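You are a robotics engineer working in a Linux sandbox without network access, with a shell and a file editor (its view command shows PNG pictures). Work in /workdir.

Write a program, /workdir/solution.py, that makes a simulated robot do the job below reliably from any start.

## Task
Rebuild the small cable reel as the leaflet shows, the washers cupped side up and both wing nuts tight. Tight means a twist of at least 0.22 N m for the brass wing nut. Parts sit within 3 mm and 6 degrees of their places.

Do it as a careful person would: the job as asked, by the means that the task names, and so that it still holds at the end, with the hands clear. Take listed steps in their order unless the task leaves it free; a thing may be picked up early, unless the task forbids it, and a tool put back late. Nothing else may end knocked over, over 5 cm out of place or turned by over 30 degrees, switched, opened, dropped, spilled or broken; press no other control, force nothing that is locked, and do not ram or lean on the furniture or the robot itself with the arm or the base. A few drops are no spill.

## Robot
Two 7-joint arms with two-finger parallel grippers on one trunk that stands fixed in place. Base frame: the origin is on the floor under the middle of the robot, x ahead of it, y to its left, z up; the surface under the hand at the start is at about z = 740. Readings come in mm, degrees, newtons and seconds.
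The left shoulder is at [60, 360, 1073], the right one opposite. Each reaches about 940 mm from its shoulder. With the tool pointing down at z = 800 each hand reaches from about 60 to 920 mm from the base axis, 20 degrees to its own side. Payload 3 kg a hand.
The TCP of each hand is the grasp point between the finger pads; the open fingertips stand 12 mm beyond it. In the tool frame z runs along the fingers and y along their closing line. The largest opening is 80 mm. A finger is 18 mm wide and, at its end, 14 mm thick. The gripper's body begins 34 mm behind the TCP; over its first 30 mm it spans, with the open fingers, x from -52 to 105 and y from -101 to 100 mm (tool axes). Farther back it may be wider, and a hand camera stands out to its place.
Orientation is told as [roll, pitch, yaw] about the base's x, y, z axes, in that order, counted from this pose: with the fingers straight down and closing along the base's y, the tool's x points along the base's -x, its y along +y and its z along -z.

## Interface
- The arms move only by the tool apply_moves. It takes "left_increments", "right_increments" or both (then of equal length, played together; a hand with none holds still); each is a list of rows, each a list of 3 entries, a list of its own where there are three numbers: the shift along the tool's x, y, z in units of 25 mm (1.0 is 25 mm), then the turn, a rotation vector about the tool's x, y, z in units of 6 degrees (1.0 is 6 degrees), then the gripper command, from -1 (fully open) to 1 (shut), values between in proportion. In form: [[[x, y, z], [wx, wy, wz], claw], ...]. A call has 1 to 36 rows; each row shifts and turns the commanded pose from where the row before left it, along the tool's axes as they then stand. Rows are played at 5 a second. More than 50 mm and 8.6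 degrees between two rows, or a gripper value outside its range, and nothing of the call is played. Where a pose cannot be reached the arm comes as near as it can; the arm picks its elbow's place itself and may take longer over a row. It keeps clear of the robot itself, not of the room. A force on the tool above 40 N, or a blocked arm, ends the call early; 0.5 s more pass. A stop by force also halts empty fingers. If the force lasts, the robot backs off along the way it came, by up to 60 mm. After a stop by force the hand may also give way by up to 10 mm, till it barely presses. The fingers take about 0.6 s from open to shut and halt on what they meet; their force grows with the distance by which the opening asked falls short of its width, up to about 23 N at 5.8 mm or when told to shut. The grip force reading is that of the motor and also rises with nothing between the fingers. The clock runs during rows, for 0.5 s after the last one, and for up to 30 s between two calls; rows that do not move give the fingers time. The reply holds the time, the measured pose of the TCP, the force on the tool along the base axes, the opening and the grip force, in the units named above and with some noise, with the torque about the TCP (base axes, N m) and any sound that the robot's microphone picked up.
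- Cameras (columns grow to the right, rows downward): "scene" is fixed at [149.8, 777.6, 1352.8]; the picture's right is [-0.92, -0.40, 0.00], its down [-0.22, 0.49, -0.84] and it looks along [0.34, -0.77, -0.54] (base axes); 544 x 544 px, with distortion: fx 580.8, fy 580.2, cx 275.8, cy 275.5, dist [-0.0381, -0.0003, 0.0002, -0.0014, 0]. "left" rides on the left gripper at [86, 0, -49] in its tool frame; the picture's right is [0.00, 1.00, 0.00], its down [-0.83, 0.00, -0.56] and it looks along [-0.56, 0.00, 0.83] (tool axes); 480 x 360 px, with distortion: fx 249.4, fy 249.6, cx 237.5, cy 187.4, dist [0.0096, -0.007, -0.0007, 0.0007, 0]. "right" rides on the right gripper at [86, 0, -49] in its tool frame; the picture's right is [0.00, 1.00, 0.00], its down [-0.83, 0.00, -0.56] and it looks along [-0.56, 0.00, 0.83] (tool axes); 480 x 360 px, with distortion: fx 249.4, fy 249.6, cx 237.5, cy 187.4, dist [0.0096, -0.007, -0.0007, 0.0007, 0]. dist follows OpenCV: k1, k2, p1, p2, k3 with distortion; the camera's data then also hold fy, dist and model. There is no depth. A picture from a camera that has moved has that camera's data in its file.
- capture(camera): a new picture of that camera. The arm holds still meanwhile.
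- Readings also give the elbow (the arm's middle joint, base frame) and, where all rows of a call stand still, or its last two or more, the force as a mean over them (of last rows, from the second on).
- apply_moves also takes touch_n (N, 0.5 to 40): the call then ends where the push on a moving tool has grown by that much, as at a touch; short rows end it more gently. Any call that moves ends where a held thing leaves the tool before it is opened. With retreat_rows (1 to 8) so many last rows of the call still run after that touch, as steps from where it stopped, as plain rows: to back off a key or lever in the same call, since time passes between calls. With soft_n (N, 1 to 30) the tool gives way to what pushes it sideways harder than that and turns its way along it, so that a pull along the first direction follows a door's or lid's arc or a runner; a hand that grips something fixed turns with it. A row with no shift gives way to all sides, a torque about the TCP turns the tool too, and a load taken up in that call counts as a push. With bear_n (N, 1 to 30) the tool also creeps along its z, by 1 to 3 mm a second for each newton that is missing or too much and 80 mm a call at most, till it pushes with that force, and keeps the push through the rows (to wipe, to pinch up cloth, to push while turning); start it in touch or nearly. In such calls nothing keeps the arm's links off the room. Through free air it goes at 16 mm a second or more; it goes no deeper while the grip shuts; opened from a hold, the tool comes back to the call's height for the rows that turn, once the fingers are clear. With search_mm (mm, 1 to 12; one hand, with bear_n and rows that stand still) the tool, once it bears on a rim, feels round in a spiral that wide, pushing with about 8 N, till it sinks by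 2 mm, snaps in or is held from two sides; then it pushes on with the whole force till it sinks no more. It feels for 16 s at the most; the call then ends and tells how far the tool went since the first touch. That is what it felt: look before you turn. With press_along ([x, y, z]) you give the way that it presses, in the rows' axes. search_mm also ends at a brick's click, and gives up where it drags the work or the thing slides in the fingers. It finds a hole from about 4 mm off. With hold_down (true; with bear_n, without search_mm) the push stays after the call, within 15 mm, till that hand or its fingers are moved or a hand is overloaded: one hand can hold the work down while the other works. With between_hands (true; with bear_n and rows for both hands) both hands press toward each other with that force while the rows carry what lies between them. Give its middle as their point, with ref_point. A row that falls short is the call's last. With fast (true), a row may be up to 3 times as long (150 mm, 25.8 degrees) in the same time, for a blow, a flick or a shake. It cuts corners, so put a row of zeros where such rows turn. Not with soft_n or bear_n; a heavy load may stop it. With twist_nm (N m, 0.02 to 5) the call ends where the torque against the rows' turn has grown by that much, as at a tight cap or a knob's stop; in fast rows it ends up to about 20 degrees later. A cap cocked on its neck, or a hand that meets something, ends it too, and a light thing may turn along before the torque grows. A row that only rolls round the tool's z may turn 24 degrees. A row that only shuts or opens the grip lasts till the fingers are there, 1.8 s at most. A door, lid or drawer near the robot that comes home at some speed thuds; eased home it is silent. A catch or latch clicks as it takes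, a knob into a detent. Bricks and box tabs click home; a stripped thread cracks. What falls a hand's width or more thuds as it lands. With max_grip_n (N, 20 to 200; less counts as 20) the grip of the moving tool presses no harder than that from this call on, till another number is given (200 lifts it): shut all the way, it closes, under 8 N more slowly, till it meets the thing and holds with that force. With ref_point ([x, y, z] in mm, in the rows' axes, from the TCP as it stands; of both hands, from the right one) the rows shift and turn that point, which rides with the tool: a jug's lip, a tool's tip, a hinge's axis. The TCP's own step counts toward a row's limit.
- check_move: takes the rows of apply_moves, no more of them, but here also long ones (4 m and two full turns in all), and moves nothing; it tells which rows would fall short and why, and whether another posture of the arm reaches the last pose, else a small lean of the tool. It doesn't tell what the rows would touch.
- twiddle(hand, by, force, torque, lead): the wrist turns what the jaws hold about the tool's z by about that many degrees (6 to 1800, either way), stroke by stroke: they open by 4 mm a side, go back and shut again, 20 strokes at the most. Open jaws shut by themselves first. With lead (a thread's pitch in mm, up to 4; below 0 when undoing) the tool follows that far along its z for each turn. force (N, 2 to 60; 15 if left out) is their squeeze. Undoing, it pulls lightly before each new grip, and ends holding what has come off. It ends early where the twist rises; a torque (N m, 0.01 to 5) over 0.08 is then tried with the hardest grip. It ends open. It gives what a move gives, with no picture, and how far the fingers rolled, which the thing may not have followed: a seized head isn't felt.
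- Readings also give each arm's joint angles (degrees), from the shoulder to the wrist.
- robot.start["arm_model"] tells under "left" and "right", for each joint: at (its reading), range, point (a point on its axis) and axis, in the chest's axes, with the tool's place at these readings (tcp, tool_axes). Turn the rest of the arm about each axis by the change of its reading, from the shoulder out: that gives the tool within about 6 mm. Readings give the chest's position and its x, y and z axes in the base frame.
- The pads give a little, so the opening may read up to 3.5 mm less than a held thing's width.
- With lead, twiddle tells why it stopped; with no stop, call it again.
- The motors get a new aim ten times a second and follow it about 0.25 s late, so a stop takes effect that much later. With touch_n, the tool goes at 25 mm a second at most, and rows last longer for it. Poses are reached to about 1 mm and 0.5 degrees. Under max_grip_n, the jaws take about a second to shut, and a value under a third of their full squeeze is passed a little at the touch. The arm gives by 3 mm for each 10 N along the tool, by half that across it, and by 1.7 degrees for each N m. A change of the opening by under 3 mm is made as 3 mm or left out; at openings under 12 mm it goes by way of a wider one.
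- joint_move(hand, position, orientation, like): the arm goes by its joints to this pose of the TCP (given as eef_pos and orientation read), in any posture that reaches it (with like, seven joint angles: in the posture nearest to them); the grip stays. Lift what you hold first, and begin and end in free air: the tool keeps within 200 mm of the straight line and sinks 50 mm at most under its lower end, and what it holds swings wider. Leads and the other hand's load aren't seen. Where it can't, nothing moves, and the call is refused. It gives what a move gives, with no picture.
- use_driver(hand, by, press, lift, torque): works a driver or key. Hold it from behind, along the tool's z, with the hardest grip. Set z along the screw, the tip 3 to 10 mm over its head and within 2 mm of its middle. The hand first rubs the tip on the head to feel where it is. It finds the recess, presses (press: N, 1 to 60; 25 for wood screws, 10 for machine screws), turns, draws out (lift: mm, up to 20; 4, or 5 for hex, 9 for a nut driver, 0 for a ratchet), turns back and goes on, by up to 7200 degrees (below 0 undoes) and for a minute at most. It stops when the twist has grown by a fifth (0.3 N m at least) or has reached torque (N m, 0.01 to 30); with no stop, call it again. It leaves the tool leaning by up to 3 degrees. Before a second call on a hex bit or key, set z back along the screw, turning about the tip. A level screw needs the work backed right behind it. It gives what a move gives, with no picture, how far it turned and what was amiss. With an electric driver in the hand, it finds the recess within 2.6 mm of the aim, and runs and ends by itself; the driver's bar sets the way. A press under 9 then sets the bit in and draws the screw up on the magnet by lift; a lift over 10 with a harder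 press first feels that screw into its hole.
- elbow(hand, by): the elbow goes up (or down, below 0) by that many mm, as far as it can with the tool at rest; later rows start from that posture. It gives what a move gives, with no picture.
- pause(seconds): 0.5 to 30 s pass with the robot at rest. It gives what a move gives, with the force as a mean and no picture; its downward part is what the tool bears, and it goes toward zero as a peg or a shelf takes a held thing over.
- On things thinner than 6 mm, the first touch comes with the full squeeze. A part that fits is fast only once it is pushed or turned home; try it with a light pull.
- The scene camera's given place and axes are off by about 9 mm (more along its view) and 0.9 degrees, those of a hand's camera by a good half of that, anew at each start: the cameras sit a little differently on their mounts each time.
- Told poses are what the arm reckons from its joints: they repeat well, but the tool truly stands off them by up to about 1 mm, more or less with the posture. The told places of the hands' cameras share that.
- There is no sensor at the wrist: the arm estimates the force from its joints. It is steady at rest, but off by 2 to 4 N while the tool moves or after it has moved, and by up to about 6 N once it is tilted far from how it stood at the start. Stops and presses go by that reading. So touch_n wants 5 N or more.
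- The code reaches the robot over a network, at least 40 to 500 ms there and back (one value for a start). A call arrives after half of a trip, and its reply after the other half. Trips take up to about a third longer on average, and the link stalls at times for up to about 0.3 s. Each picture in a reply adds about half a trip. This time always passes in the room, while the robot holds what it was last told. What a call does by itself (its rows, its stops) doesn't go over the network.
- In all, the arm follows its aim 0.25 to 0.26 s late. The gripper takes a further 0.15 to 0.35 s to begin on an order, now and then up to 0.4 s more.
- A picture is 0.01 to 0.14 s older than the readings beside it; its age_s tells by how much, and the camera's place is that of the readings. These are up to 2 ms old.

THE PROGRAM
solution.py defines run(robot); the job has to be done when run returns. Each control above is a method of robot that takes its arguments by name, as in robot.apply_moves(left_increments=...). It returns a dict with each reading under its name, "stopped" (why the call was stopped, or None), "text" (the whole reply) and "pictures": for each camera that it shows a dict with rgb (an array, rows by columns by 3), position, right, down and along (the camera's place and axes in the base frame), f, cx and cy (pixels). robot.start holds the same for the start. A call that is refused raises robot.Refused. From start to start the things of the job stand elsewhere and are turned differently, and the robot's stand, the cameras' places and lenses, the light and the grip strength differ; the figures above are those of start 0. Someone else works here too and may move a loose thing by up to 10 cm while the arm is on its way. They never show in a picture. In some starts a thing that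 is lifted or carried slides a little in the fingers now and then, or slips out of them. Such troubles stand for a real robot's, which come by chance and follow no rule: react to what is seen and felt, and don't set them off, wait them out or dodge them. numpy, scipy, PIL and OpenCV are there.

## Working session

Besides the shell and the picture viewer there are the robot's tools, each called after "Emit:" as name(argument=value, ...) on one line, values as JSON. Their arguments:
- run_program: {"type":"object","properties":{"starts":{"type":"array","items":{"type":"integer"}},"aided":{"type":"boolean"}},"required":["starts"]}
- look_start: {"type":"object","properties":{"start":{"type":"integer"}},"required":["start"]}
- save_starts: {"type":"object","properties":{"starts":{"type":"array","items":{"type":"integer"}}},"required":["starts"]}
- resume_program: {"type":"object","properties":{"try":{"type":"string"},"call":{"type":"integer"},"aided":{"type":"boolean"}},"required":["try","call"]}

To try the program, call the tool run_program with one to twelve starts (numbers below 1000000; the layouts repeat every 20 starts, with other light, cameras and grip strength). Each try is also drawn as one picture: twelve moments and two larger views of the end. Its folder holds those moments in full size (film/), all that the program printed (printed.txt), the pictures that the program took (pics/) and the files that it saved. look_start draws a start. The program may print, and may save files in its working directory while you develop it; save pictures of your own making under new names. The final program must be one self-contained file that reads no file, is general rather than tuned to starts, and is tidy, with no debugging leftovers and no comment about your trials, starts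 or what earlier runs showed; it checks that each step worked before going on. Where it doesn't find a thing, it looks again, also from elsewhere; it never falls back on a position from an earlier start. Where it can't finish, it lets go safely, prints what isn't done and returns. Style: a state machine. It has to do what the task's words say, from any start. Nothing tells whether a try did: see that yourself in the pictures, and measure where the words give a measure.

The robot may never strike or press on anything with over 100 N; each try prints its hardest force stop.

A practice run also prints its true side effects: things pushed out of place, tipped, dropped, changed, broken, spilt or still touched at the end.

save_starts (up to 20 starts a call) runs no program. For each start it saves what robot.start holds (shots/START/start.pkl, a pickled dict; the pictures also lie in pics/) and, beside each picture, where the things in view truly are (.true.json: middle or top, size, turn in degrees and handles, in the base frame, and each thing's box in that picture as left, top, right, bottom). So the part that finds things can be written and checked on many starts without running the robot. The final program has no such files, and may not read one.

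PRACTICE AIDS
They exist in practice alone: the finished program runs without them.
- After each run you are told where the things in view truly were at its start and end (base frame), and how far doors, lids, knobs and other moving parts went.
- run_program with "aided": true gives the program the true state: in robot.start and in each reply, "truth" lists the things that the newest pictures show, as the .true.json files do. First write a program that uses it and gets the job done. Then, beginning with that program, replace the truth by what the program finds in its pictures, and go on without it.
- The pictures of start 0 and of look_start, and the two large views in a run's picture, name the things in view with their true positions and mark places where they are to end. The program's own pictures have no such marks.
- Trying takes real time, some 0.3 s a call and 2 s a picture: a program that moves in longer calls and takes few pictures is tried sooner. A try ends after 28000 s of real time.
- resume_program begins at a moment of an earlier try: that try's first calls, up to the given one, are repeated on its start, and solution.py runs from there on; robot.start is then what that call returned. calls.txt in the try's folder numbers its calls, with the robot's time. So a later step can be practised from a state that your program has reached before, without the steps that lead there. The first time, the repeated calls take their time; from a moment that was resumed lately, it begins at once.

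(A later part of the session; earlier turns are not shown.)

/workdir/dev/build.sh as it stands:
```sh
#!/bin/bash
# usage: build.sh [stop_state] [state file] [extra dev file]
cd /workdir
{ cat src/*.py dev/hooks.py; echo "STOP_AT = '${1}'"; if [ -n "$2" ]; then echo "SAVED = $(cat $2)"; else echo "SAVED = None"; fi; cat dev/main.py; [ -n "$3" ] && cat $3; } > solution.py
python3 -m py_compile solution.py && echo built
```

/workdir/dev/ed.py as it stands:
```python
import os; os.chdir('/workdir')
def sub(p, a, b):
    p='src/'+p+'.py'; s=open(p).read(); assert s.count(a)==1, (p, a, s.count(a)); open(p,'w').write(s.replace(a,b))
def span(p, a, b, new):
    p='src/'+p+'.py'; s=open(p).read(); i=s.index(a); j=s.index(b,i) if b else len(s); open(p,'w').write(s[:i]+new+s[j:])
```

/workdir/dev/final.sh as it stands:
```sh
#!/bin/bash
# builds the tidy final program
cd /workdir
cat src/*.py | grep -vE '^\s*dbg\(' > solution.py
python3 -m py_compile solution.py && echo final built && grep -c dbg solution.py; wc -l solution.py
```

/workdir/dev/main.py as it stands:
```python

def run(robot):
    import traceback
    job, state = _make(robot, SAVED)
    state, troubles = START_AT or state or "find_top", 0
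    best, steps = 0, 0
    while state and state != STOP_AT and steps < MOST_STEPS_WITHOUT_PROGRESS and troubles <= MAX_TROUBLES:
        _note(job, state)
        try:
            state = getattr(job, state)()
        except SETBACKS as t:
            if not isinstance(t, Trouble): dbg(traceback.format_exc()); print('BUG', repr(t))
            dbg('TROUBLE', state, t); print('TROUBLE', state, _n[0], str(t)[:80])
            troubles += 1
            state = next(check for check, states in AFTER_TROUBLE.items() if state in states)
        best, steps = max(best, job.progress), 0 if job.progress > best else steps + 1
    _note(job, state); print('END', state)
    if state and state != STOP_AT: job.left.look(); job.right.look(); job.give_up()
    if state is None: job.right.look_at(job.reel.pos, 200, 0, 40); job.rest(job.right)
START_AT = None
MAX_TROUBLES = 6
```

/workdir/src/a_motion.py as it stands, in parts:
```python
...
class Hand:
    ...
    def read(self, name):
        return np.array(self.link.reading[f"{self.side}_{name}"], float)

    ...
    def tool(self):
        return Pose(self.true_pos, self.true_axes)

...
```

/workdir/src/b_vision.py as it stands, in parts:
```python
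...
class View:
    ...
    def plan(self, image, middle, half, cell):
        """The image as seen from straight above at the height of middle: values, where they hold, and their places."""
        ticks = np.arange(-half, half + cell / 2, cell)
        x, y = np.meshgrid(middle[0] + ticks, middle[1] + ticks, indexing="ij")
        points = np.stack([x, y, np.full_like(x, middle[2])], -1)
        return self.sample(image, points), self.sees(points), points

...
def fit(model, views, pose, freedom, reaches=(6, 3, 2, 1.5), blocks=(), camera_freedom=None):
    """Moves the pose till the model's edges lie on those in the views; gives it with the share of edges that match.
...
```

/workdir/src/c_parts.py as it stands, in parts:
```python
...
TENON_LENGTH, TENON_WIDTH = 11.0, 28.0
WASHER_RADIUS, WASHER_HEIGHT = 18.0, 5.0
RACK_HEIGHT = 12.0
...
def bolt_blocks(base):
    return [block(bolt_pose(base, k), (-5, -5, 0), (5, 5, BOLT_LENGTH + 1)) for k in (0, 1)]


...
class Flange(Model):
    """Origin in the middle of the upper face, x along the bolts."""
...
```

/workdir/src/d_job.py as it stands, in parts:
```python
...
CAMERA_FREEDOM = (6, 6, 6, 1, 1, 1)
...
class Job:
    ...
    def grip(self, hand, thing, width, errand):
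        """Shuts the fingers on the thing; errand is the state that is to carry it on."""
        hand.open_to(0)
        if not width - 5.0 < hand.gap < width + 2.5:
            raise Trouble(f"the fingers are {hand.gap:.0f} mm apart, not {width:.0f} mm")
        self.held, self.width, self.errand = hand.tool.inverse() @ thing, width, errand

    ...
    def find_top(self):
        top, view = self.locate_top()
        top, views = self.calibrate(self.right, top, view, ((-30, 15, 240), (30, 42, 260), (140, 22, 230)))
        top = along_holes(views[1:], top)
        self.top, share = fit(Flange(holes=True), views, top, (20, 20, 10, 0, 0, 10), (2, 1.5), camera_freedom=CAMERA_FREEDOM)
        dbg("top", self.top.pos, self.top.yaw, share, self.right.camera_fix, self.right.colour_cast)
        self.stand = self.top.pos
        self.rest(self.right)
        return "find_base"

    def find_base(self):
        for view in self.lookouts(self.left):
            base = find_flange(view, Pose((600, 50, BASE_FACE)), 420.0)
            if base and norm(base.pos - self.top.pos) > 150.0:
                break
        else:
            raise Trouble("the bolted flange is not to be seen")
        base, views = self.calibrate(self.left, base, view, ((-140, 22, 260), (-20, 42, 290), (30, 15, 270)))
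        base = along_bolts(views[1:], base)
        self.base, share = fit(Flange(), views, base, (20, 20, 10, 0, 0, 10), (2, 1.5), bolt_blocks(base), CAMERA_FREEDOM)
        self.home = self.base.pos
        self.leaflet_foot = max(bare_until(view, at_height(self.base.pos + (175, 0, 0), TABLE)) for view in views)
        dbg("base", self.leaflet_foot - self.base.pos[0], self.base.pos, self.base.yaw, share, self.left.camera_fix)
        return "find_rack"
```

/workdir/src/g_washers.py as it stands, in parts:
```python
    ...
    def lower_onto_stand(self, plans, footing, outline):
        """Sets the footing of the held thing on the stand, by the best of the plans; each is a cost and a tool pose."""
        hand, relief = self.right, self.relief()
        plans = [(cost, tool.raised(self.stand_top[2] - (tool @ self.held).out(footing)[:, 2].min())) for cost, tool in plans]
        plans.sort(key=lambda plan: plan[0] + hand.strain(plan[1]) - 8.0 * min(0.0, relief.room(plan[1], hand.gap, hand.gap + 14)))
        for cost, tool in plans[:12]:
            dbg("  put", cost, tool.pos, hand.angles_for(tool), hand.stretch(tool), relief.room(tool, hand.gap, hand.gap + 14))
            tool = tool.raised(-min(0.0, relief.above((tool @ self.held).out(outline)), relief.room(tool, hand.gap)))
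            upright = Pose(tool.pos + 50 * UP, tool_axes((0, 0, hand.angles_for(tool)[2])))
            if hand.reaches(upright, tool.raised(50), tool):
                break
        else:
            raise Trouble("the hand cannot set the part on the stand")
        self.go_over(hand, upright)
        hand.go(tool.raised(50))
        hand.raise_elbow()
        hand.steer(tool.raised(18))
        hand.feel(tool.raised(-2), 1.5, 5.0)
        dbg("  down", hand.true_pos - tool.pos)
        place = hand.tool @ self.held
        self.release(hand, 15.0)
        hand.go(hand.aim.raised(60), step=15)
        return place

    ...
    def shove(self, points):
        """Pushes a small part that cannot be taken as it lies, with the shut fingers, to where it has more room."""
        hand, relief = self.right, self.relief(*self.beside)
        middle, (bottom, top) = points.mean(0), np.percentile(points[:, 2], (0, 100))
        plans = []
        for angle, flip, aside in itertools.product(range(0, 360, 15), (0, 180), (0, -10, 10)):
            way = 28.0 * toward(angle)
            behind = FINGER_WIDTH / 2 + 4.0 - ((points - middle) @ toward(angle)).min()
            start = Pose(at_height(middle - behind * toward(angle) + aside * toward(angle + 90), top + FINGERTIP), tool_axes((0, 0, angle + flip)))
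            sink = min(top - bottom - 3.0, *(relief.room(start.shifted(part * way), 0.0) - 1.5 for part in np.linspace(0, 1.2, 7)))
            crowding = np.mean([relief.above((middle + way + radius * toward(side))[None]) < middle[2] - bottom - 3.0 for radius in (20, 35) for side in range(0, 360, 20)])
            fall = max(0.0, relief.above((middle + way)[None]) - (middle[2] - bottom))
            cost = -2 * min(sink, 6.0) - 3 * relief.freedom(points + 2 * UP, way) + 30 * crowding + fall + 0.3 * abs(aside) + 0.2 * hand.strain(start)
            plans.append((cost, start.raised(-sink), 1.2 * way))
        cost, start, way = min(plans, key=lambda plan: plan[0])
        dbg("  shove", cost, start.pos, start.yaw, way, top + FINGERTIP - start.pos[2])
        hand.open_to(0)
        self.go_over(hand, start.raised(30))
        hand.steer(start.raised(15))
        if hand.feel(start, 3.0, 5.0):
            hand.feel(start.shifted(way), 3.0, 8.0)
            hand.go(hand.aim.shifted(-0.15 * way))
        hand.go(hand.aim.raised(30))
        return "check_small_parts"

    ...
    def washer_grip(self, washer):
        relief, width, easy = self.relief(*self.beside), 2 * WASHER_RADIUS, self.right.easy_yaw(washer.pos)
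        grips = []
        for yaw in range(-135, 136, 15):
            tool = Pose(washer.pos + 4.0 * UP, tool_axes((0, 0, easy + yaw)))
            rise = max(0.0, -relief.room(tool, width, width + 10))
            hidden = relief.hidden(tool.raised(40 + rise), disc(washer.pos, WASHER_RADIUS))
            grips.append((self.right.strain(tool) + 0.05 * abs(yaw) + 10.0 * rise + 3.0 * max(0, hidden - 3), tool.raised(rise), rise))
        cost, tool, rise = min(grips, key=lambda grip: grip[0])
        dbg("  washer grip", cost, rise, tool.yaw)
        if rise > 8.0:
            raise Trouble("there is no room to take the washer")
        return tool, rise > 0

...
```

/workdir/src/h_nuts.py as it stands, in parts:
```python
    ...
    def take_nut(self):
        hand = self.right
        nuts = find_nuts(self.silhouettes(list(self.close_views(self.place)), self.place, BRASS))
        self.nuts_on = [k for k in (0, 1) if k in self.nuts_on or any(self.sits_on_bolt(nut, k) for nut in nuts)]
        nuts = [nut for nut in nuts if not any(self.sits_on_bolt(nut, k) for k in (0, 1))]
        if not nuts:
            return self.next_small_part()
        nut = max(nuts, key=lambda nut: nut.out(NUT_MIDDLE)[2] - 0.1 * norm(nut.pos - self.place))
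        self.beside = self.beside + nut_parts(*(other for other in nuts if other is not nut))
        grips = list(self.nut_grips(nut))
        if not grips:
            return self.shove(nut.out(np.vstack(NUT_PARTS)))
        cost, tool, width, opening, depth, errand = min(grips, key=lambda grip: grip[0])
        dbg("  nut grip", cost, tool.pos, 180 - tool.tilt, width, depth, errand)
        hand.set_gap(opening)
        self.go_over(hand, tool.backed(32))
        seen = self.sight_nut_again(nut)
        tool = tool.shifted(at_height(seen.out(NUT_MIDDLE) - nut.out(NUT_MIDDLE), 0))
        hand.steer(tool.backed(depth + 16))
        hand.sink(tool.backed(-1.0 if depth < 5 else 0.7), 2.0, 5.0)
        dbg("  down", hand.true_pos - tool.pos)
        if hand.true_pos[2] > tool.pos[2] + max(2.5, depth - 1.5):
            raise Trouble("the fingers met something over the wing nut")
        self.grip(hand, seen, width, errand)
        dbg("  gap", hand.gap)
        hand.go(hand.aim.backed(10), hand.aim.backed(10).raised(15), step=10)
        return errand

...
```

```bash
cd /workdir; cp -r src src_bak12; python3 - <<'EOF'
exec(open('dev/ed.py').read())
sub('c_parts', "WASHER_RADIUS, WASHER_HEIGHT = 18.0, 5.0", "WASHER_RADIUS = 18.0")
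sub('d_job', "self.top, share = fit(Flange(holes=True), views, top, (20, 20, 10, 0, 0, 10), (2, 1.5), camera_freedom=CAMERA_FREEDOM)", "self.top = fit(Flange(holes=True), views, top, (20, 20, 10, 0, 0, 10), (2, 1.5), camera_freedom=CAMERA_FREEDOM)[0]")
sub('d_job', 'self.top.yaw, share, self.right.camera_fix', 'self.top.yaw, self.right.camera_fix')
sub('d_job', "self.base, share = fit(Flange(), views, base, (20, 20, 10, 0, 0, 10), (2, 1.5), bolt_blocks(base), CAMERA_FREEDOM)", "self.base = fit(Flange(), views, base, (20, 20, 10, 0, 0, 10), (2, 1.5), bolt_blocks(base), CAMERA_FREEDOM)[0]")
sub('d_job', 'self.base.yaw, share, self.left.camera_fix', 'self.base.yaw, self.left.camera_fix')
sub('g_washers', '''        cost, tool, rise = min(grips, key=lambda grip: grip[0])
        dbg("  washer grip", cost, rise, tool.yaw)''', '''        _, tool, rise = min(grips, key=lambda grip: grip[0])
        dbg("  washer grip", _, rise, tool.yaw)''')
sub('g_washers', '''        cost, start, way = min(plans, key=lambda plan: plan[0])
        dbg("  shove", cost,''', '''        _, start, way = min(plans, key=lambda plan: plan[0])
        dbg("  shove", _,''')
sub('g_washers', '''        for cost, tool in plans[:12]:
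            dbg("  put", cost,''', '''        for _, tool in plans[:12]:
            dbg("  put", _,''')
sub('h_nuts', '''        cost, tool, width, opening, depth, errand = min(grips, key=lambda grip: grip[0])
        dbg("  nut grip", cost,''', '''        _, tool, width, opening, depth, errand = min(grips, key=lambda grip: grip[0])
        dbg("  nut grip", _,''')
EOF
dev/final.sh; python3 dev/unused.py
```

```text
final built
0
2448 solution.py
undefined set()
def run
arg outline eye
arg outline eye
arg outline eye
self-attrs never set set()
longest 172
```

Emit:
run_program(starts=[100,101,102,103,104,105,106,107,108,109,110,111], aided=false)

```text
start 100: the program ran to its end; ended at 1199 s after 768 calls; force stops 0; side effects: none; picture: runs/059_start100/film.png
truly, at the start (base frame, mm): bolted reel flange middle [456.0, 15.0, 803.0], turned 46.0 degrees; reel stave middle [390.0, 363.0, 801.0], turned 5.0 degrees; reel stave middle [395.0, 295.0, 801.0], turned 5.0 degrees; reel stave middle [401.0, 227.0, 801.0], turned 5.0 degrees; reel stave middle [509.0, 373.0, 801.0], turned 5.0 degrees; reel stave middle [515.0, 306.0, 801.0], turned 5.0 degrees; reel stave middle [521.0, 238.0, 801.0], turned 5.0 degrees; loose reel flange middle [477.0, -260.0, 790.0], turned -90.0 degrees; cupped washer middle [320.0, -178.0, 761.0], turned -90.0 degrees; cupped washer middle [320.0, -230.0, 761.0], turned -90.0 degrees; brass wing nut middle [370.0, -338.0, 757.0], turned 139.0 degrees; brass wing nut middle [320.0, -340.0, 762.0], turned 0.0 degrees; leaflet middle [741.0, 79.0, 873.0], turned -93.0 degrees; flange board middle [432.0, -260.0, 762.0], turned -90.0 degrees; stave board middle [455.0, 300.0, 750.0], turned -85.0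 degrees
truly, at the end (base frame, mm): bolted reel flange middle [455.0, 19.0, 803.0], turned 39.0 degrees; reel stave middle [464.0, -38.0, 797.0], turned -81.0 degrees; reel stave middle [401.0, 40.0, 797.0], turned -21.0 degrees; reel stave middle [500.0, 55.0, 797.0], turned -141.0 degrees; reel stave middle [509.0, -2.0, 797.0], turned 159.0 degrees; reel stave middle [409.0, -17.0, 797.0], turned 39.0 degrees; reel stave middle [446.0, 76.0, 797.0], turned -81.0 degrees; loose reel flange middle [455.0, 19.0, 843.0], turned -141.0 degrees; cupped washer middle [428.0, -2.0, 851.0], turned -118.0 degrees; cupped washer middle [481.0, 41.0, 851.0], turned -109.0 degrees; brass wing nut middle [482.0, 40.0, 861.0], turned -88.0 degrees; brass wing nut middle [428.0, -3.0, 861.0], turned -22.0 degrees; flange board middle [431.0, -262.0, 762.0], turned -91.0 degrees; stave board middle [455.0, 300.0, 750.0], turned -85.0 degrees; leaflet middle [741.0, 79.0, 873.0], turned -93.0 degrees
The reel is rebuilt and both wing nuts are tight.

start 101: the program ran to its end; ended at 1517 s after 830 calls; force stops 0; side effects: none; picture: runs/059_start101/film.png
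truly, at the start (base frame, mm): bolted reel flange middle [568.0, 23.0, 803.0], turned -95.0 degrees; reel stave middle [476.0, 373.0, 801.0], turned 12.0 degrees; reel stave middle [491.0, 307.0, 801.0], turned 12.0 degrees; reel stave middle [505.0, 240.0, 801.0], turned 12.0 degrees; reel stave middle [594.0, 398.0, 801.0], turned 12.0 degrees; reel stave middle [608.0, 332.0, 801.0], turned 12.0 degrees; reel stave middle [622.0, 265.0, 801.0], turned 12.0 degrees; loose reel flange middle [599.0, -234.0, 790.0], turned -82.0 degrees; cupped washer middle [432.0, -174.0, 761.0], turned -82.0 degrees; cupped washer middle [439.0, -225.0, 761.0], turned -82.0 degrees; brass wing nut middle [463.0, -297.0, 757.0], turned -34.0 degrees; brass wing nut middle [525.0, -340.0, 757.0], turned 143.0 degrees; stave board middle [549.0, 319.0, 750.0], turned -78.0 degrees; flange board middle [554.0, -240.0, 762.0], turned -82.0 degrees; leaflet middle [854.0, -38.0, 873.0], turned -91.0 degrees
truly, at the end (base frame, mm): bolted reel flange middle [556.0, 35.0, 803.0], turned -100.0 degrees; reel stave middle [601.0, -2.0, 797.0], turned 140.0 degrees; reel stave middle [501.0, 15.0, 797.0], turned 20.0 degrees; reel stave middle [566.0, 92.0, 797.0], turned -100.0 degrees; reel stave middle [610.0, 55.0, 797.0], turned -160.0 degrees; reel stave middle [546.0, -22.0, 797.0], turned -100.0 degrees; reel stave middle [511.0, 72.0, 797.0], turned -40.0 degrees; loose reel flange middle [556.0, 35.0, 843.0], turned -100.0 degrees; cupped washer middle [550.0, 2.0, 851.0], turned -107.0 degrees; cupped washer middle [562.0, 69.0, 851.0], turned -100.0 degrees; brass wing nut middle [550.0, 1.0, 861.0], turned -43.0 degrees; brass wing nut middle [562.0, 68.0, 861.0],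 turned -78.0 degrees; stave board middle [549.0, 319.0, 750.0], turned -78.0 degrees; flange board middle [553.0, -241.0, 762.0], turned -83.0 degrees
The reel is rebuilt and both wing nuts are tight.

start 102: the program ran to its end; ended at 1180 s after 738 calls; force stops 0; side effects: none; picture: runs/059_start102/film.png
truly, at the start (base frame, mm): bolted reel flange middle [451.0, 83.0, 803.0], turned -68.0 degrees; reel stave middle [422.0, 444.0, 801.0], turned 7.0 degrees; reel stave middle [430.0, 376.0, 801.0], turned 7.0 degrees; reel stave middle [438.0, 309.0, 801.0], turned 7.0 degrees; reel stave middle [541.0, 459.0, 801.0], turned 7.0 degrees; reel stave middle [549.0, 391.0, 801.0], turned 7.0 degrees; reel stave middle [557.0, 324.0, 801.0], turned 7.0 degrees; loose reel flange middle [543.0, -191.0, 790.0], turned -88.0 degrees; cupped washer middle [382.0, -115.0, 761.0], turned -88.0 degrees; cupped washer middle [385.0, -167.0, 761.0], turned -88.0 degrees; brass wing nut middle [387.0, -223.0, 762.0], turned 2.0 degrees; brass wing nut middle [442.0, -306.0, 757.0], turned -26.0 degrees; leaflet middle [770.0, 56.0, 873.0], turned -88.0 degrees; flange board middle [498.0, -193.0, 762.0], turned -88.0 degrees; stave board middle [490.0, 384.0, 750.0], turned -83.0 degrees
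truly, at the end (base frame, mm): bolted reel flange middle [453.0, 80.0, 803.0], turned -73.0 degrees; reel stave middle [397.0, 93.0, 797.0], turned -13.0 degrees; reel stave middle [493.0, 123.0, 797.0], turned -133.0 degrees; reel stave middle [470.0, 25.0, 797.0], turned -73.0 degrees; reel stave middle [414.0, 37.0, 797.0], turned 47.0 degrees; reel stave middle [436.0, 136.0, 797.0], turned -73.0 degrees; reel stave middle [510.0, 68.0, 797.0], turned 167.0 degrees; loose reel flange middle [453.0, 80.0, 843.0], turned -73.0 degrees; cupped washer middle [443.0, 112.0, 851.0], turned -110.0 degrees; cupped washer middle [463.0, 48.0, 851.0], turned -105.0 degrees; brass wing nut middle [443.0, 113.0, 861.0], turned -65.0 degrees; brass wing nut middle [463.0, 48.0, 861.0], turned -29.0 degrees; stave board middle [490.0, 384.0, 750.0], turned -83.0 degrees; flange board middle [498.0, -192.0, 762.0], turned -88.0 degrees; leaflet middle [770.0, 56.0, 873.0], turned -88.0 degrees
The reel is rebuilt and both wing nuts are tight.

start 103: the program ran to its end; ended at 1136 s after 742 calls; force stops 0; side effects: none; picture: runs/059_start103/film.png
truly, at the start (base frame, mm): bolted reel flange middle [615.0, 16.0, 803.0], turned -177.0 degrees; reel stave middle [580.0, 351.0, 801.0], turned 13.0 degrees; reel stave middle [596.0, 285.0, 801.0], turned 13.0 degrees; reel stave middle [612.0, 219.0, 801.0], turned 13.0 degrees; reel stave middle [697.0, 379.0, 801.0], turned 13.0 degrees; reel stave middle [713.0, 313.0, 801.0], turned 13.0 degrees; reel stave middle [729.0, 247.0, 801.0], turned 13.0 degrees; loose reel flange middle [679.0, -261.0, 790.0], turned -90.0 degrees; cupped washer middle [522.0, -180.0, 761.0], turned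 -90.0 degrees; cupped washer middle [522.0, -232.0, 761.0], turned -90.0 degrees; brass wing nut middle [522.0, -288.0, 762.0], turned 0.0 degrees; brass wing nut middle [651.0, -377.0, 748.0], turned 158.0 degrees; stave board middle [655.0, 299.0, 750.0], turned -77.0 degrees; flange board middle [634.0, -262.0, 762.0], turned -90.0 degrees
truly, at the end (base frame, mm): bolted reel flange middle [622.0, 20.0, 803.0], turned 175.0 degrees; reel stave middle [589.0, -27.0, 797.0], turned -125.0 degrees; reel stave middle [597.0, 73.0, 797.0], turned -65.0 degrees; reel stave middle [680.0, 16.0, 797.0], turned 175.0 degrees; reel stave middle [646.0, -32.0, 797.0], turned -66.0 degrees; reel stave middle [564.0, 25.0, 797.0], turned -5.0 degrees; reel stave middle [655.0, 68.0, 797.0], turned -124.0 degrees; loose reel flange middle [622.0, 21.0, 843.0], turned 175.0 degrees; cupped washer middle [588.0, 24.0, 851.0], turned -114.0 degrees; cupped washer middle [656.0, 19.0, 851.0], turned -108.0 degrees; brass wing nut middle [588.0, 23.0, 861.0], turned -41.0 degrees; brass wing nut middle [656.0, 18.0, 861.0], turned -73.0 degrees; flange board middle [635.0, -262.0, 762.0], turned -90.0 degrees; stave board middle [655.0, 299.0, 750.0], turned -77.0 degrees
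set_washer: the washer is not to be seen in the fingers
The reel is rebuilt and both wing nuts are tight.

start 104: the program ran to its end; ended at 1359 s after 864 calls; force stops 0; side effects: none; picture: runs/059_start104/film.png
truly, at the start (base frame, mm): bolted reel flange middle [661.0, 43.0, 803.0], turned -59.0 degrees; reel stave middle [564.0, 389.0, 801.0], turned 8.0 degrees; reel stave middle [574.0, 322.0, 801.0], turned 8.0 degrees; reel stave middle [583.0, 254.0, 801.0], turned 8.0 degrees; reel stave middle [683.0, 406.0, 801.0], turned 8.0 degrees; reel stave middle [692.0, 339.0, 801.0], turned 8.0 degrees; reel stave middle [702.0, 271.0, 801.0], turned 8.0 degrees; loose reel flange middle [659.0, -265.0, 790.0], turned -88.0 degrees; cupped washer middle [499.0, -189.0, 761.0], turned -88.0 degrees; cupped washer middle [501.0, -241.0, 761.0], turned -88.0 degrees; brass wing nut middle [496.0, -373.0, 757.0], turned 47.0 degrees; brass wing nut middle [559.0, -339.0, 757.0], turned 29.0 degrees; flange board middle [614.0, -267.0, 762.0], turned -88.0 degrees; stave board middle [633.0, 330.0, 750.0], turned -82.0 degrees
truly, at the end (base frame, mm): bolted reel flange middle [658.0, 47.0, 803.0], turned -61.0 degrees; reel stave middle [600.0, 48.0, 797.0], turned -1.0 degrees; reel stave middle [688.0, 97.0, 797.0], turned -121.0 degrees; reel stave middle [686.0, -4.0, 797.0], turned -61.0 degrees; reel stave middle [628.0, -3.0, 797.0], turned 59.0 degrees; reel stave middle [630.0, 98.0, 797.0], turned -61.0 degrees; reel stave middle [716.0, 46.0, 797.0], turned 179.0 degrees; loose reel flange middle [658.0, 47.0, 843.0], turned -61.0 degrees; cupped washer middle [642.0, 76.0, 851.0], turned -108.0 degrees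; cupped washer middle [674.0, 17.0, 851.0], turned -101.0 degrees; brass wing nut middle [642.0, 77.0, 861.0], turned -60.0 degrees; brass wing nut middle [675.0, 17.0, 861.0], turned -27.0 degrees; flange board middle [614.0, -266.0, 762.0], turned -88.0 degrees; stave board middle [633.0, 330.0, 750.0], turned -82.0 degrees
The reel is rebuilt and both wing nuts are tight.

start 105: the program ran to its end; ended at 1671 s after 873 calls; force stops 0; side effects: none; picture: runs/059_start105/film.png
truly, at the start (base frame, mm): bolted reel flange middle [429.0, -28.0, 803.0], turned -24.0 degrees; reel stave middle [415.0, 357.0, 801.0], turned -7.0 degrees; reel stave middle [407.0, 289.0, 801.0], turned -7.0 degrees; reel stave middle [399.0, 222.0, 801.0], turned -7.0 degrees; reel stave middle [534.0, 343.0, 801.0], turned -7.0 degrees; reel stave middle [526.0, 276.0, 801.0], turned -7.0 degrees; reel stave middle [518.0, 208.0, 801.0], turned -7.0 degrees; loose reel flange middle [482.0, -335.0, 790.0], turned -104.0 degrees; cupped washer middle [348.0, -218.0, 761.0], turned -104.0 degrees; cupped washer middle [336.0, -269.0, 761.0], turned -104.0 degrees; brass wing nut middle [369.0, -395.0, 757.0], turned -129.0 degrees; brass wing nut middle [360.0, -326.0, 757.0], turned -180.0 degrees; stave board middle [467.0, 282.0, 750.0], turned -97.0 degrees; leaflet middle [745.0, -95.0, 873.0], turned -93.0 degrees; flange board middle [438.0, -324.0, 762.0], turned -104.0 degrees
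truly, at the end (base frame, mm): bolted reel flange middle [418.0, -29.0, 803.0], turned -44.0 degrees; reel stave middle [362.0, -45.0, 797.0], turned 16.0 degrees; reel stave middle [433.0, 27.0, 797.0], turned -105.0 degrees; reel stave middle [459.0, -70.0, 797.0], turned 136.0 degrees; reel stave middle [403.0, -85.0, 797.0], turned -104.0 degrees; reel stave middle [377.0, 12.0, 797.0], turned -45.0 degrees; reel stave middle [474.0, -14.0, 797.0], turned -165.0 degrees; loose reel flange middle [418.0, -29.0, 843.0], turned -45.0 degrees; cupped washer middle [393.0, -6.0, 851.0], turned -136.0 degrees; cupped washer middle [442.0, -52.0, 851.0], turned -130.0 degrees; brass wing nut middle [394.0, -5.0, 861.0], turned -82.0 degrees; brass wing nut middle [442.0, -53.0, 861.0], turned -46.0 degrees; flange board middle [438.0, -324.0, 762.0], turned -104.0 degrees; stave board middle [467.0, 282.0, 750.0], turned -97.0 degrees; leaflet middle [745.0, -95.0, 873.0], turned -93.0 degrees
The reel is rebuilt and both wing nuts are tight.

start 106: the program ran to its end; ended at 1313 s after 702 calls; force stops 0; side effects: none; picture: runs/059_start106/film.png
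truly, at the start (base frame, mm): bolted reel flange middle [463.0, -34.0, 803.0], turned 68.0 degrees; reel stave middle [453.0, 315.0, 801.0], turned -2.0 degrees; reel stave middle [451.0, 247.0, 801.0], turned -2.0 degrees; reel stave middle [448.0, 179.0, 801.0], turned -2.0 degrees; reel stave middle [573.0, 312.0, 801.0], turned -2.0 degrees; reel stave middle [570.0, 244.0, 801.0], turned -2.0 degrees; reel stave middle [568.0, 176.0, 801.0], turned -2.0 degrees; loose reel flange middle [527.0, -310.0, 790.0], turned -90.0 degrees; cupped washer middle [370.0, -228.0, 761.0], turned -90.0 degrees; cupped washer middle [370.0, -280.0, 761.0], turned -90.0 degrees; brass wing nut middle [370.0, -336.0, 762.0], turned 0.0 degrees; brass wing nut middle [390.0, -391.0, 757.0], turned 128.0 degrees; flange board middle [482.0, -310.0, 762.0], turned -90.0 degrees; stave board middle [511.0, 246.0, 750.0], turned -92.0 degrees; leaflet middle [788.0, 3.0, 873.0], turned -89.0 degrees
truly, at the end (base frame, mm): bolted reel flange middle [470.0, -46.0, 803.0], turned 57.0 degrees; reel stave middle [496.0, -97.0, 797.0], turned 117.0 degrees; reel stave middle [412.0, -43.0, 797.0], turned -3.0 degrees; reel stave middle [502.0, 3.0, 797.0], turned -123.0 degrees; reel stave middle [528.0, -49.0, 797.0], turned 176.0 degrees; reel stave middle [439.0, -94.0, 797.0], turned -123.0 degrees; reel stave middle [444.0, 6.0, 797.0], turned -63.0 degrees; loose reel flange middle [470.0, -46.0, 843.0], turned -123.0 degrees; cupped washer middle [451.0, -74.0, 851.0], turned -118.0 degrees; cupped washer middle [488.0, -17.0, 851.0], turned -107.0 degrees; brass wing nut middle [489.0, -17.0, 861.0], turned -84.0 degrees; brass wing nut middle [452.0, -74.0, 861.0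], turned -22.0 degrees; flange board middle [482.0, -310.0, 762.0], turned -90.0 degrees; stave board middle [511.0, 246.0, 750.0], turned -92.0 degrees
The reel is rebuilt and both wing nuts are tight.

start 107: the program ran to its end; ended at 1373 s after 921 calls; force stops 0; side effects: none; picture: runs/059_start107/film.png
truly, at the start (base frame, mm): bolted reel flange middle [465.0, 36.0, 803.0], turned -150.0 degrees; reel stave middle [397.0, 408.0, 801.0], turned -11.0 degrees; reel stave middle [384.0, 341.0, 801.0], turned -11.0 degrees; reel stave middle [372.0, 274.0, 801.0], turned -11.0 degrees; reel stave middle [515.0, 385.0, 801.0], turned -11.0 degrees; reel stave middle [502.0, 319.0, 801.0], turned -11.0 degrees; reel stave middle [490.0, 252.0, 801.0], turned -11.0 degrees; loose reel flange middle [511.0, -265.0, 790.0], turned -91.0 degrees; cupped washer middle [355.0, -181.0, 761.0], turned -91.0 degrees; cupped washer middle [354.0, -233.0, 761.0], turned -91.0 degrees; brass wing nut middle [365.0, -324.0, 757.0], turned -45.0 degrees; brass wing nut middle [418.0, -353.0, 757.0], turned -20.0 degrees; stave board middle [443.0, 330.0, 750.0], turned -101.0 degrees; flange board middle [466.0, -264.0, 762.0], turned -91.0 degrees; leaflet middle [744.0, 85.0, 873.0], turned -91.0 degrees
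truly, at the end (base frame, mm): bolted reel flange middle [475.0, 46.0, 803.0], turned -167.0 degrees; reel stave middle [515.0, 4.0, 797.0], turned 134.0 degrees; reel stave middle [419.0, 32.0, 797.0], turned 14.0 degrees; reel stave middle [491.0, 102.0, 797.0], turned -106.0 degrees; reel stave middle [459.0, -9.0, 797.0], turned -107.0 degrees; reel stave middle [435.0, 88.0, 797.0], turned -46.0 degrees; reel stave middle [531.0, 60.0, 797.0], turned -166.0 degrees; loose reel flange middle [475.0, 47.0, 843.0], turned -166.0 degrees; cupped washer middle [442.0, 39.0, 851.0], turned -124.0 degrees; cupped washer middle [508.0, 55.0, 851.0], turned -117.0 degrees; brass wing nut middle [442.0, 38.0, 861.0], turned -24.0 degrees; brass wing nut middle [508.0, 54.0, 861.0], turned -75.0 degrees; flange board middle [466.0, -264.0, 762.0], turned -91.0 degrees; stave board middle [443.0, 329.0, 750.0], turned -101.0 degrees; leaflet middle [744.0, 85.0, 873.0], turned -91.0 degrees
take_stave: the left hand did not get through: stopped in row 4 (left hand): the held thing left the tool; the commanded pose is now the measured one
take_nut: the fingers met something over the wing nut
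The reel is rebuilt and both wing nuts are tight.

start 108: the program ran to its end; ended at 1401 s after 826 calls; force stops 0; side effects: none; picture: runs/059_start108/film.png
truly, at the start (base frame, mm): bolted reel flange middle [460.0, 69.0, 803.0], turned -46.0 degrees; reel stave middle [421.0, 420.0, 801.0], turned 2.0 degrees; reel stave middle [424.0, 353.0, 801.0], turned 2.0 degrees; reel stave middle [426.0, 285.0, 801.0], turned 2.0 degrees; reel stave middle [541.0, 425.0, 801.0], turned 2.0 degrees; reel stave middle [544.0, 357.0, 801.0], turned 2.0 degrees; reel stave middle [546.0, 289.0, 801.0], turned 2.0 degrees; loose reel flange middle [514.0, -201.0, 790.0], turned -90.0 degrees; cupped washer middle [356.0, -120.0, 761.0], turned -90.0 degrees; cupped washer middle [357.0, -172.0, 761.0], turned -90.0 degrees; brass wing nut middle [409.0, -249.0, 757.0], turned 86.0 degrees; brass wing nut middle [368.0, -311.0, 757.0], turned 67.0 degrees; stave board middle [484.0, 355.0, 750.0], turned -88.0 degrees; flange board middle [469.0, -201.0, 762.0], turned -90.0 degrees; leaflet middle [798.0, 111.0, 873.0], turned -85.0 degrees
truly, at the end (base frame, mm): bolted reel flange middle [469.0, 73.0, 803.0], turned -55.0 degrees; reel stave middle [411.0, 67.0, 797.0], turned 5.0 degrees; reel stave middle [493.0, 126.0, 797.0], turned -115.0 degrees; reel stave middle [502.0, 26.0, 797.0], turned 124.0 degrees; reel stave middle [444.0, 20.0, 797.0], turned -115.0 degrees; reel stave middle [435.0, 120.0, 797.0], turned -55.0 degrees; reel stave middle [526.0, 78.0, 797.0], turned -175.0 degrees; loose reel flange middle [468.0, 73.0, 843.0], turned -55.0 degrees; cupped washer middle [450.0, 100.0, 851.0], turned -118.0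 degrees; cupped washer middle [488.0, 45.0, 851.0], turned -115.0 degrees; brass wing nut middle [489.0, 45.0, 861.0], turned -33.0 degrees; brass wing nut middle [450.0, 101.0, 861.0], turned -66.0 degrees; stave board middle [484.0, 355.0, 750.0], turned -88.0 degrees; flange board middle [469.0, -201.0, 762.0], turned -90.0 degrees; leaflet middle [798.0, 111.0, 873.0], turned -85.0 degrees
The reel is rebuilt and both wing nuts are tight.

start 109: the program ran to its end; ended at 1267 s after 783 calls; force stops 0; side effects: none; picture: runs/059_start109/film.png
truly, at the start (base frame, mm): bolted reel flange middle [430.0, 15.0, 803.0], turned 177.0 degrees; reel stave middle [384.0, 395.0, 801.0], turned -7.0 degrees; reel stave middle [376.0, 327.0, 801.0], turned -7.0 degrees; reel stave middle [368.0, 260.0, 801.0], turned -7.0 degrees; reel stave middle [504.0, 381.0, 801.0], turned -7.0 degrees; reel stave middle [495.0, 313.0, 801.0], turned -7.0 degrees; reel stave middle [487.0, 246.0, 801.0], turned -7.0 degrees; loose reel flange middle [469.0, -263.0, 790.0], turned -79.0 degrees; cupped washer middle [300.0, -212.0, 761.0], turned -79.0 degrees; cupped washer middle [310.0, -263.0, 761.0], turned -79.0 degrees; brass wing nut middle [331.0, -352.0, 757.0], turned -70.0 degrees; brass wing nut middle [395.0, -373.0, 757.0], turned -55.0 degrees; flange board middle [425.0, -272.0, 762.0], turned -79.0 degrees; leaflet middle [738.0, 150.0, 873.0], turned -95.0 degrees; stave board middle [436.0, 320.0, 750.0], turned -97.0 degrees
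truly, at the end (base frame, mm): bolted reel flange middle [448.0, 15.0, 803.0], turned 170.0 degrees; reel stave middle [469.0, -39.0, 797.0], turned -69.0 degrees; reel stave middle [392.0, 24.0, 797.0], turned -10.0 degrees; reel stave middle [485.0, 60.0, 797.0], turned -129.0 degrees; reel stave middle [412.0, -30.0, 797.0], turned -130.0 degrees; reel stave middle [428.0, 69.0, 797.0], turned -69.0 degrees; reel stave middle [506.0, 5.0, 797.0], turned 171.0 degrees; loose reel flange middle [449.0, 15.0, 843.0], turned -9.0 degrees; cupped washer middle [416.0, 20.0, 851.0], turned -102.0 degrees; cupped washer middle [482.0, 9.0, 851.0], turned -91.0 degrees; brass wing nut middle [415.0, 20.0, 861.0], turned -91.0 degrees; brass wing nut middle [482.0, 9.0, 861.0], turned -20.0 degrees; stave board middle [436.0, 320.0, 750.0], turned -97.0 degrees; flange board middle [425.0, -272.0, 762.0], turned -79.0 degrees; leaflet middle [738.0, 150.0, 873.0], turned -95.0 degrees
The reel is rebuilt and both wing nuts are tight.

start 110: the program ran to its end; ended at 1415 s after 863 calls; force stops 0; side effects: none; picture: runs/059_start110/film.png
truly, at the start (base frame, mm): bolted reel flange middle [745.0, 25.0, 803.0], turned -67.0 degrees; reel stave middle [660.0, 376.0, 801.0], turned 14.0 degrees; reel stave middle [676.0, 310.0, 801.0], turned 14.0 degrees; reel stave middle [692.0, 244.0, 801.0], turned 14.0 degrees; reel stave middle [776.0, 404.0, 801.0], turned 14.0 degrees; reel stave middle [792.0, 338.0, 801.0], turned 14.0 degrees; reel stave middle [808.0, 272.0, 801.0], turned 14.0 degrees; loose reel flange middle [777.0, -260.0, 790.0], turned -90.0 degrees; cupped washer middle [620.0, -178.0, 761.0], turned -90.0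 degrees; cupped washer middle [620.0, -230.0, 761.0], turned -90.0 degrees; brass wing nut middle [711.0, -376.0, 748.0], turned -149.0 degrees; brass wing nut middle [654.0, -353.0, 757.0], turned 107.0 degrees; flange board middle [732.0, -260.0, 762.0], turned -90.0 degrees; stave board middle [734.0, 324.0, 750.0], turned -76.0 degrees
truly, at the end (base frame, mm): bolted reel flange middle [715.0, 19.0, 803.0], turned -72.0 degrees; reel stave middle [658.0, 31.0, 797.0], turned -12.0 degrees; reel stave middle [754.0, 62.0, 797.0], turned -132.0 degrees; reel stave middle [733.0, -36.0, 797.0], turned -72.0 degrees; reel stave middle [676.0, -24.0, 797.0], turned 48.0 degrees; reel stave middle [697.0, 74.0, 797.0], turned -72.0 degrees; reel stave middle [772.0, 7.0, 797.0], turned -12.0 degrees; loose reel flange middle [714.0, 20.0, 843.0], turned -72.0 degrees; cupped washer middle [705.0, 52.0, 851.0], turned -114.0 degrees; cupped washer middle [726.0, -13.0, 851.0], turned -110.0 degrees; brass wing nut middle [726.0, -13.0, 861.0], turned -46.0 degrees; brass wing nut middle [705.0, 51.0, 861.0], turned -81.0 degrees; flange board middle [731.0, -261.0, 762.0], turned -90.0 degrees; stave board middle [734.0, 324.0, 750.0], turned -76.0 degrees
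take_nut: the fingers met something over the wing nut
The reel is rebuilt and both wing nuts are tight.

start 111: the program ran to its end; ended at 1650 s after 962 calls; force stops 0; side effects: none; picture: runs/059_start111/film.png
truly, at the start (base frame, mm): bolted reel flange middle [506.0, 104.0, 803.0], turned 116.0 degrees; reel stave middle [426.0, 449.0, 801.0], turned -2.0 degrees; reel stave middle [424.0, 381.0, 801.0], turned -2.0 degrees; reel stave middle [421.0, 313.0, 801.0], turned -2.0 degrees; reel stave middle [546.0, 444.0, 801.0], turned -2.0 degrees; reel stave middle [543.0, 376.0, 801.0], turned -2.0 degrees; reel stave middle [541.0, 308.0, 801.0], turned -2.0 degrees; loose reel flange middle [547.0, -195.0, 790.0], turned -91.0 degrees; cupped washer middle [392.0, -110.0, 761.0], turned -91.0 degrees; cupped washer middle [391.0, -162.0, 761.0], turned -91.0 degrees; brass wing nut middle [468.0, -285.0, 757.0], turned 73.0 degrees; brass wing nut middle [397.0, -250.0, 757.0], turned -20.0 degrees; stave board middle [483.0, 379.0, 750.0], turned -92.0 degrees; leaflet middle [804.0, 115.0, 873.0], turned -97.0 degrees; flange board middle [502.0, -194.0, 762.0], turned -91.0 degrees
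truly, at the end (base frame, mm): bolted reel flange middle [503.0, 128.0, 803.0], turned 97.0 degrees; reel stave middle [457.0, 94.0, 797.0], turned 38.0 degrees; reel stave middle [496.0, 186.0, 797.0], turned -83.0 degrees; reel stave middle [556.0, 106.0, 797.0], turned 157.0 degrees; reel stave middle [449.0, 151.0, 797.0], turned -23.0 degrees; reel stave middle [549.0, 164.0, 797.0], turned -143.0 degrees; reel stave middle [510.0, 71.0, 797.0], turned -83.0 degrees; loose reel flange middle [503.0, 129.0, 843.0], turned -83.0 degrees; cupped washer middle [498.0, 163.0, 851.0], turned -130.0 degrees; cupped washer middle [507.0, 95.0, 851.0], turned -124.0 degrees; brass wing nut middle [507.0, 95.0, 861.0], turned -15.0 degrees; brass wing nut middle [499.0, 162.0, 861.0], turned -91.0 degrees; stave board middle [483.0, 379.0, 750.0], turned -92.0 degrees; flange board middle [501.0, -193.0, 762.0], turned -92.0 degrees; leaflet middle [804.0, 115.0, 873.0], turned -97.0 degrees
take_nut: the fingers met something over the wing nut
run_down: the right hand did not get through: out of reach
run_down: the right hand did not get through: out of reach
run_down: the right hand did not get through: out of reach
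run_down: the right hand did not get through: out of reach
run_down: the right hand did not get through: out of reach
run_down: the right hand did not get through: out of reach
run_down: the right hand did not get through: out of reach
run_down: the right hand did not get through: out of reach
run_down: the right hand did not get through: out of reach
run_down: the right hand did not get through: out of reach
run_down: the right hand did not get through: out of reach
run_down: the right hand did not get through: out of reach
run_down: the right hand did not get through: out of reach
run_down: the right hand did not get through: out of reach
run_down: the right hand did not get through: out of reach
run_down: the right hand did not get through: out of reach
run_down: the right hand did not get through: out of reach
run_down: the right hand did not get through: out of reach
run_down: the right hand did not get through: out of reach
run_down: the right hand did not get through: out of reach
run_down: the right hand did not get through: out of reach
run_down: the right hand did not get through: out of reach
run_down: the right hand did not get through: out of reach
Not done: 1 wing nut(s) to tighten, 1 last check to pass
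```

```bash
cd /workdir; cp solution.py final_v1.py; ls runs/059_start111; ls runs/059_start111/pics | tail -8; wc -l runs/059_start111/calls.txt; awk '{printf "%s:%s ", $1, substr($4,1,5)} END {print ""}' runs/059_start111/calls.txt | tail -c 5200
```

```text
calls.txt
film
film.png
pics
printed.txt
solution.py
967_right.json
967_right.png
975_right.json
975_right.png
984_right.json
984_right.png
992_right.json
992_right.png
962 runs/059_start111/calls.txt
43:apply 444:apply 445:captu 446:apply 447:apply 448:apply 449:apply 450:apply 451:apply 452:apply 453:apply 454:apply 455:apply 456:apply 457:apply 458:apply 459:apply 460:apply 461:apply 462:captu 463:apply 464:captu 465:apply 466:captu 467:apply 468:captu 469:apply 470:apply 471:captu 472:apply 473:captu 474:apply 475:captu 476:apply 477:captu 478:apply 479:captu 480:apply 481:captu 482:apply 483:apply 484:apply 485:apply 486:apply 487:apply 488:captu 489:apply 490:captu 491:apply 492:captu 493:apply 494:captu 495:apply 496:captu 497:apply 498:captu 499:apply 500:captu 501:apply 502:apply 503:apply 504:apply 505:apply 506:apply 507:apply 508:captu 509:apply 510:captu 511:apply 512:captu 513:apply 514:captu 515:apply 516:captu 517:apply 518:apply 519:apply 520:apply 521:apply 522:captu 523:check 524:apply 525:apply 526:apply 527:apply 528:apply 529:apply 530:apply 531:elbow 532:captu 533:apply 534:captu 535:apply 536:captu 537:apply 538:apply 539:apply 540:apply 541:captu 542:check 543:apply 544:apply 545:apply 546:apply 547:apply 548:apply 549:apply 550:captu 551:apply 552:captu 553:apply 554:captu 555:apply 556:apply 557:apply 558:apply 559:captu 560:apply 561:captu 562:apply 563:apply 564:apply 565:apply 566:apply 567:captu 568:apply 569:captu 570:apply 571:apply 572:apply 573:apply 574:apply 575:captu 576:apply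 577:apply 578:apply 579:apply 580:apply 581:captu 582:apply 583:apply 584:apply 585:apply 586:apply 587:captu 588:apply 589:apply 590:apply 591:apply 592:apply 593:captu 594:apply 595:apply 596:apply 597:apply 598:apply 599:captu 600:apply 601:apply 602:apply 603:apply 604:apply 605:captu 606:apply 607:apply 608:apply 609:apply 610:apply 611:captu 612:apply 613:apply 614:apply 615:apply 616:apply 617:captu 618:apply 619:apply 620:apply 621:apply 622:apply 623:captu 624:apply 625:captu 626:apply 627:captu 628:apply 629:captu 630:apply 631:captu 632:apply 633:captu 634:apply 635:apply 636:apply 637:apply 638:apply 639:captu 640:apply 641:captu 642:apply 643:captu 644:apply 645:captu 646:apply 647:captu 648:apply 649:captu 650:apply 651:apply 652:apply 653:apply 654:apply 655:apply 656:captu 657:apply 658:apply 659:apply 660:apply 661:apply 662:apply 663:apply 664:captu 665:apply 666:apply 667:apply 668:captu 669:apply 670:captu 671:apply 672:apply 673:apply 674:apply 675:apply 676:apply 677:apply 678:apply 679:apply 680:apply 681:apply 682:apply 683:captu 684:apply 685:apply 686:captu 687:apply 688:apply 689:apply 690:apply 691:apply 692:apply 693:apply 694:apply 695:captu 696:apply 697:apply 698:apply 699:apply 700:apply 701:apply 702:apply 703:apply 704:captu 705:apply 706:captu 707:apply 708:apply 709:captu 710:apply 711:apply 712:apply 713:captu 714:apply 715:captu 716:apply 717:apply 718:apply 719:apply 720:apply 721:apply 722:apply 723:apply 724:apply 725:captu 726:apply 727:captu 728:apply 729:apply 730:apply 731:apply 732:apply 733:apply 734:apply 735:apply 736:captu 737:apply 738:apply 739:apply 740:apply 741:apply 742:apply 743:apply 744:apply 745:apply 746:apply 747:apply 748:apply 749:apply 750:captu 751:apply 752:captu 753:apply 754:captu 755:apply 756:captu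 757:apply 758:captu 759:apply 760:captu 761:apply 762:captu 763:apply 764:captu 765:apply 766:captu 767:apply 768:captu 769:apply 770:captu 771:apply 772:apply 773:apply 774:apply 775:apply 776:apply 777:apply 778:apply 779:apply 780:apply 781:joint 782:apply 783:captu 784:apply 785:apply 786:apply 787:apply 788:apply 789:joint 790:apply 791:captu 792:apply 793:apply 794:apply 795:apply 796:apply 797:joint 798:apply 799:captu 800:apply 801:apply 802:apply 803:apply 804:apply 805:joint 806:apply 807:captu 808:apply 809:apply 810:apply 811:apply 812:apply 813:joint 814:apply 815:captu 816:apply 817:apply 818:apply 819:apply 820:apply 821:joint 822:apply 823:captu 824:apply 825:apply 826:apply 827:apply 828:apply 829:joint 830:apply 831:captu 832:apply 833:apply 834:apply 835:apply 836:apply 837:joint 838:apply 839:captu 840:apply 841:apply 842:apply 843:apply 844:apply 845:joint 846:apply 847:captu 848:apply 849:apply 850:apply 851:apply 852:apply 853:joint 854:apply 855:captu 856:apply 857:apply 858:apply 859:apply 860:apply 861:joint 862:apply 863:captu 864:apply 865:apply 866:apply 867:apply 868:apply 869:joint 870:apply 871:captu 872:apply 873:apply 874:apply 875:apply 876:apply 877:joint 878:apply 879:captu 880:apply 881:apply 882:apply 883:apply 884:apply 885:joint 886:apply 887:captu 888:apply 889:apply 890:apply 891:apply 892:apply 893:joint 894:apply 895:captu 896:apply 897:apply 898:apply 899:apply 900:apply 901:joint 902:apply 903:captu 904:apply 905:apply 906:apply 907:apply 908:apply 909:joint 910:apply 911:captu 912:apply 913:apply 914:apply 915:apply 916:apply 917:joint 918:apply 919:captu 920:apply 921:apply 922:apply 923:apply 924:apply 925:joint 926:apply 927:captu 928:apply 929:apply 930:apply 931:apply 932:apply 933:joint 934:apply 935:captu 936:apply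 937:apply 938:apply 939:apply 940:apply 941:joint 942:apply 943:captu 944:apply 945:apply 946:apply 947:apply 948:apply 949:joint 950:apply 951:captu 952:apply 953:apply 954:apply 955:apply 956:apply 957:apply 958:apply 959:apply 960:joint 961:apply 962:apply 
```

View /workdir/runs/059_start111/film.png

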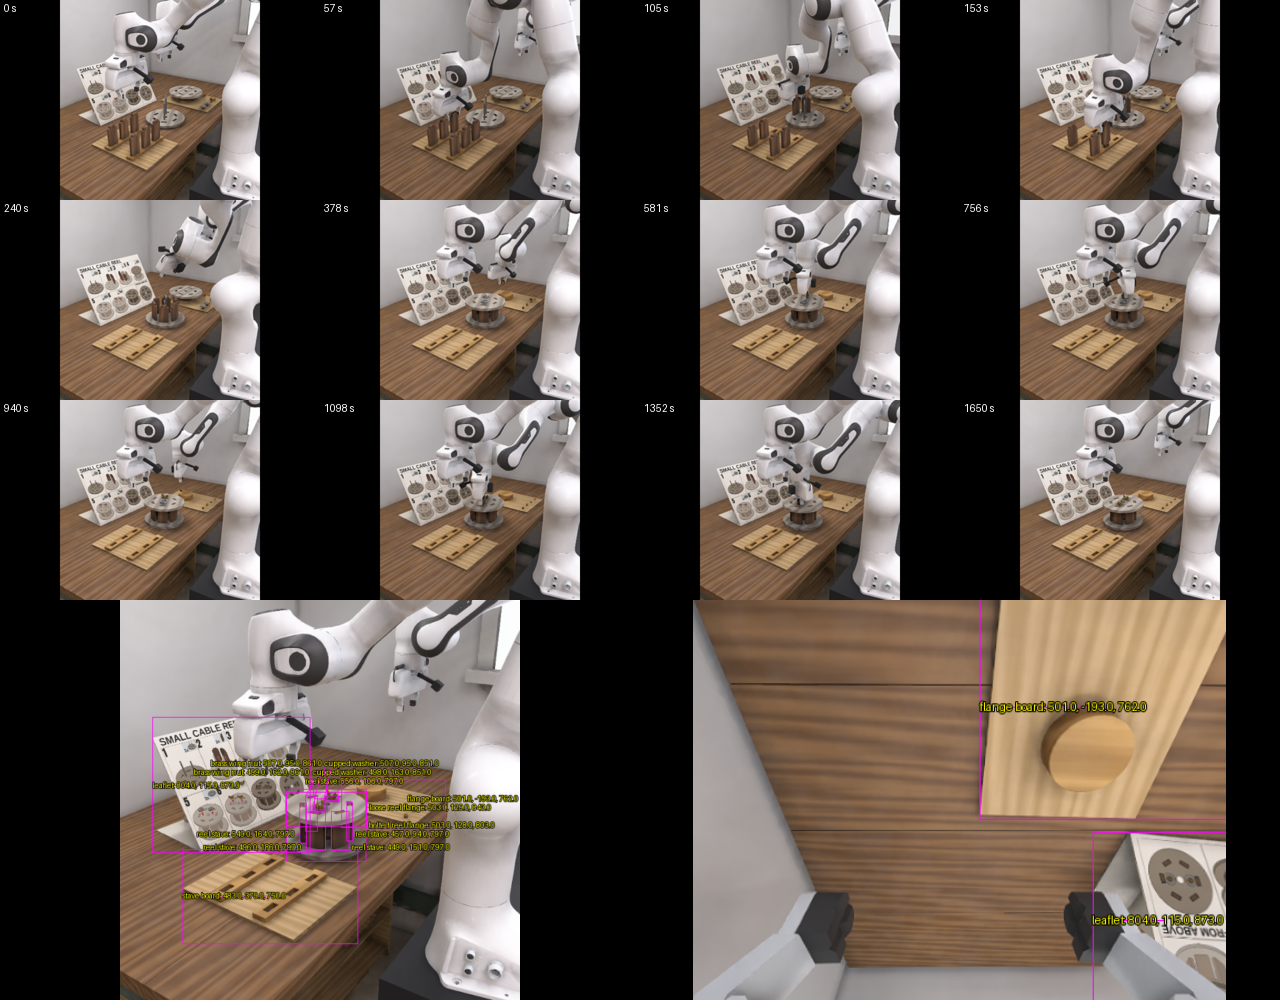

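```bash
cd /workdir; dev/build.sh
```

```text
built
```

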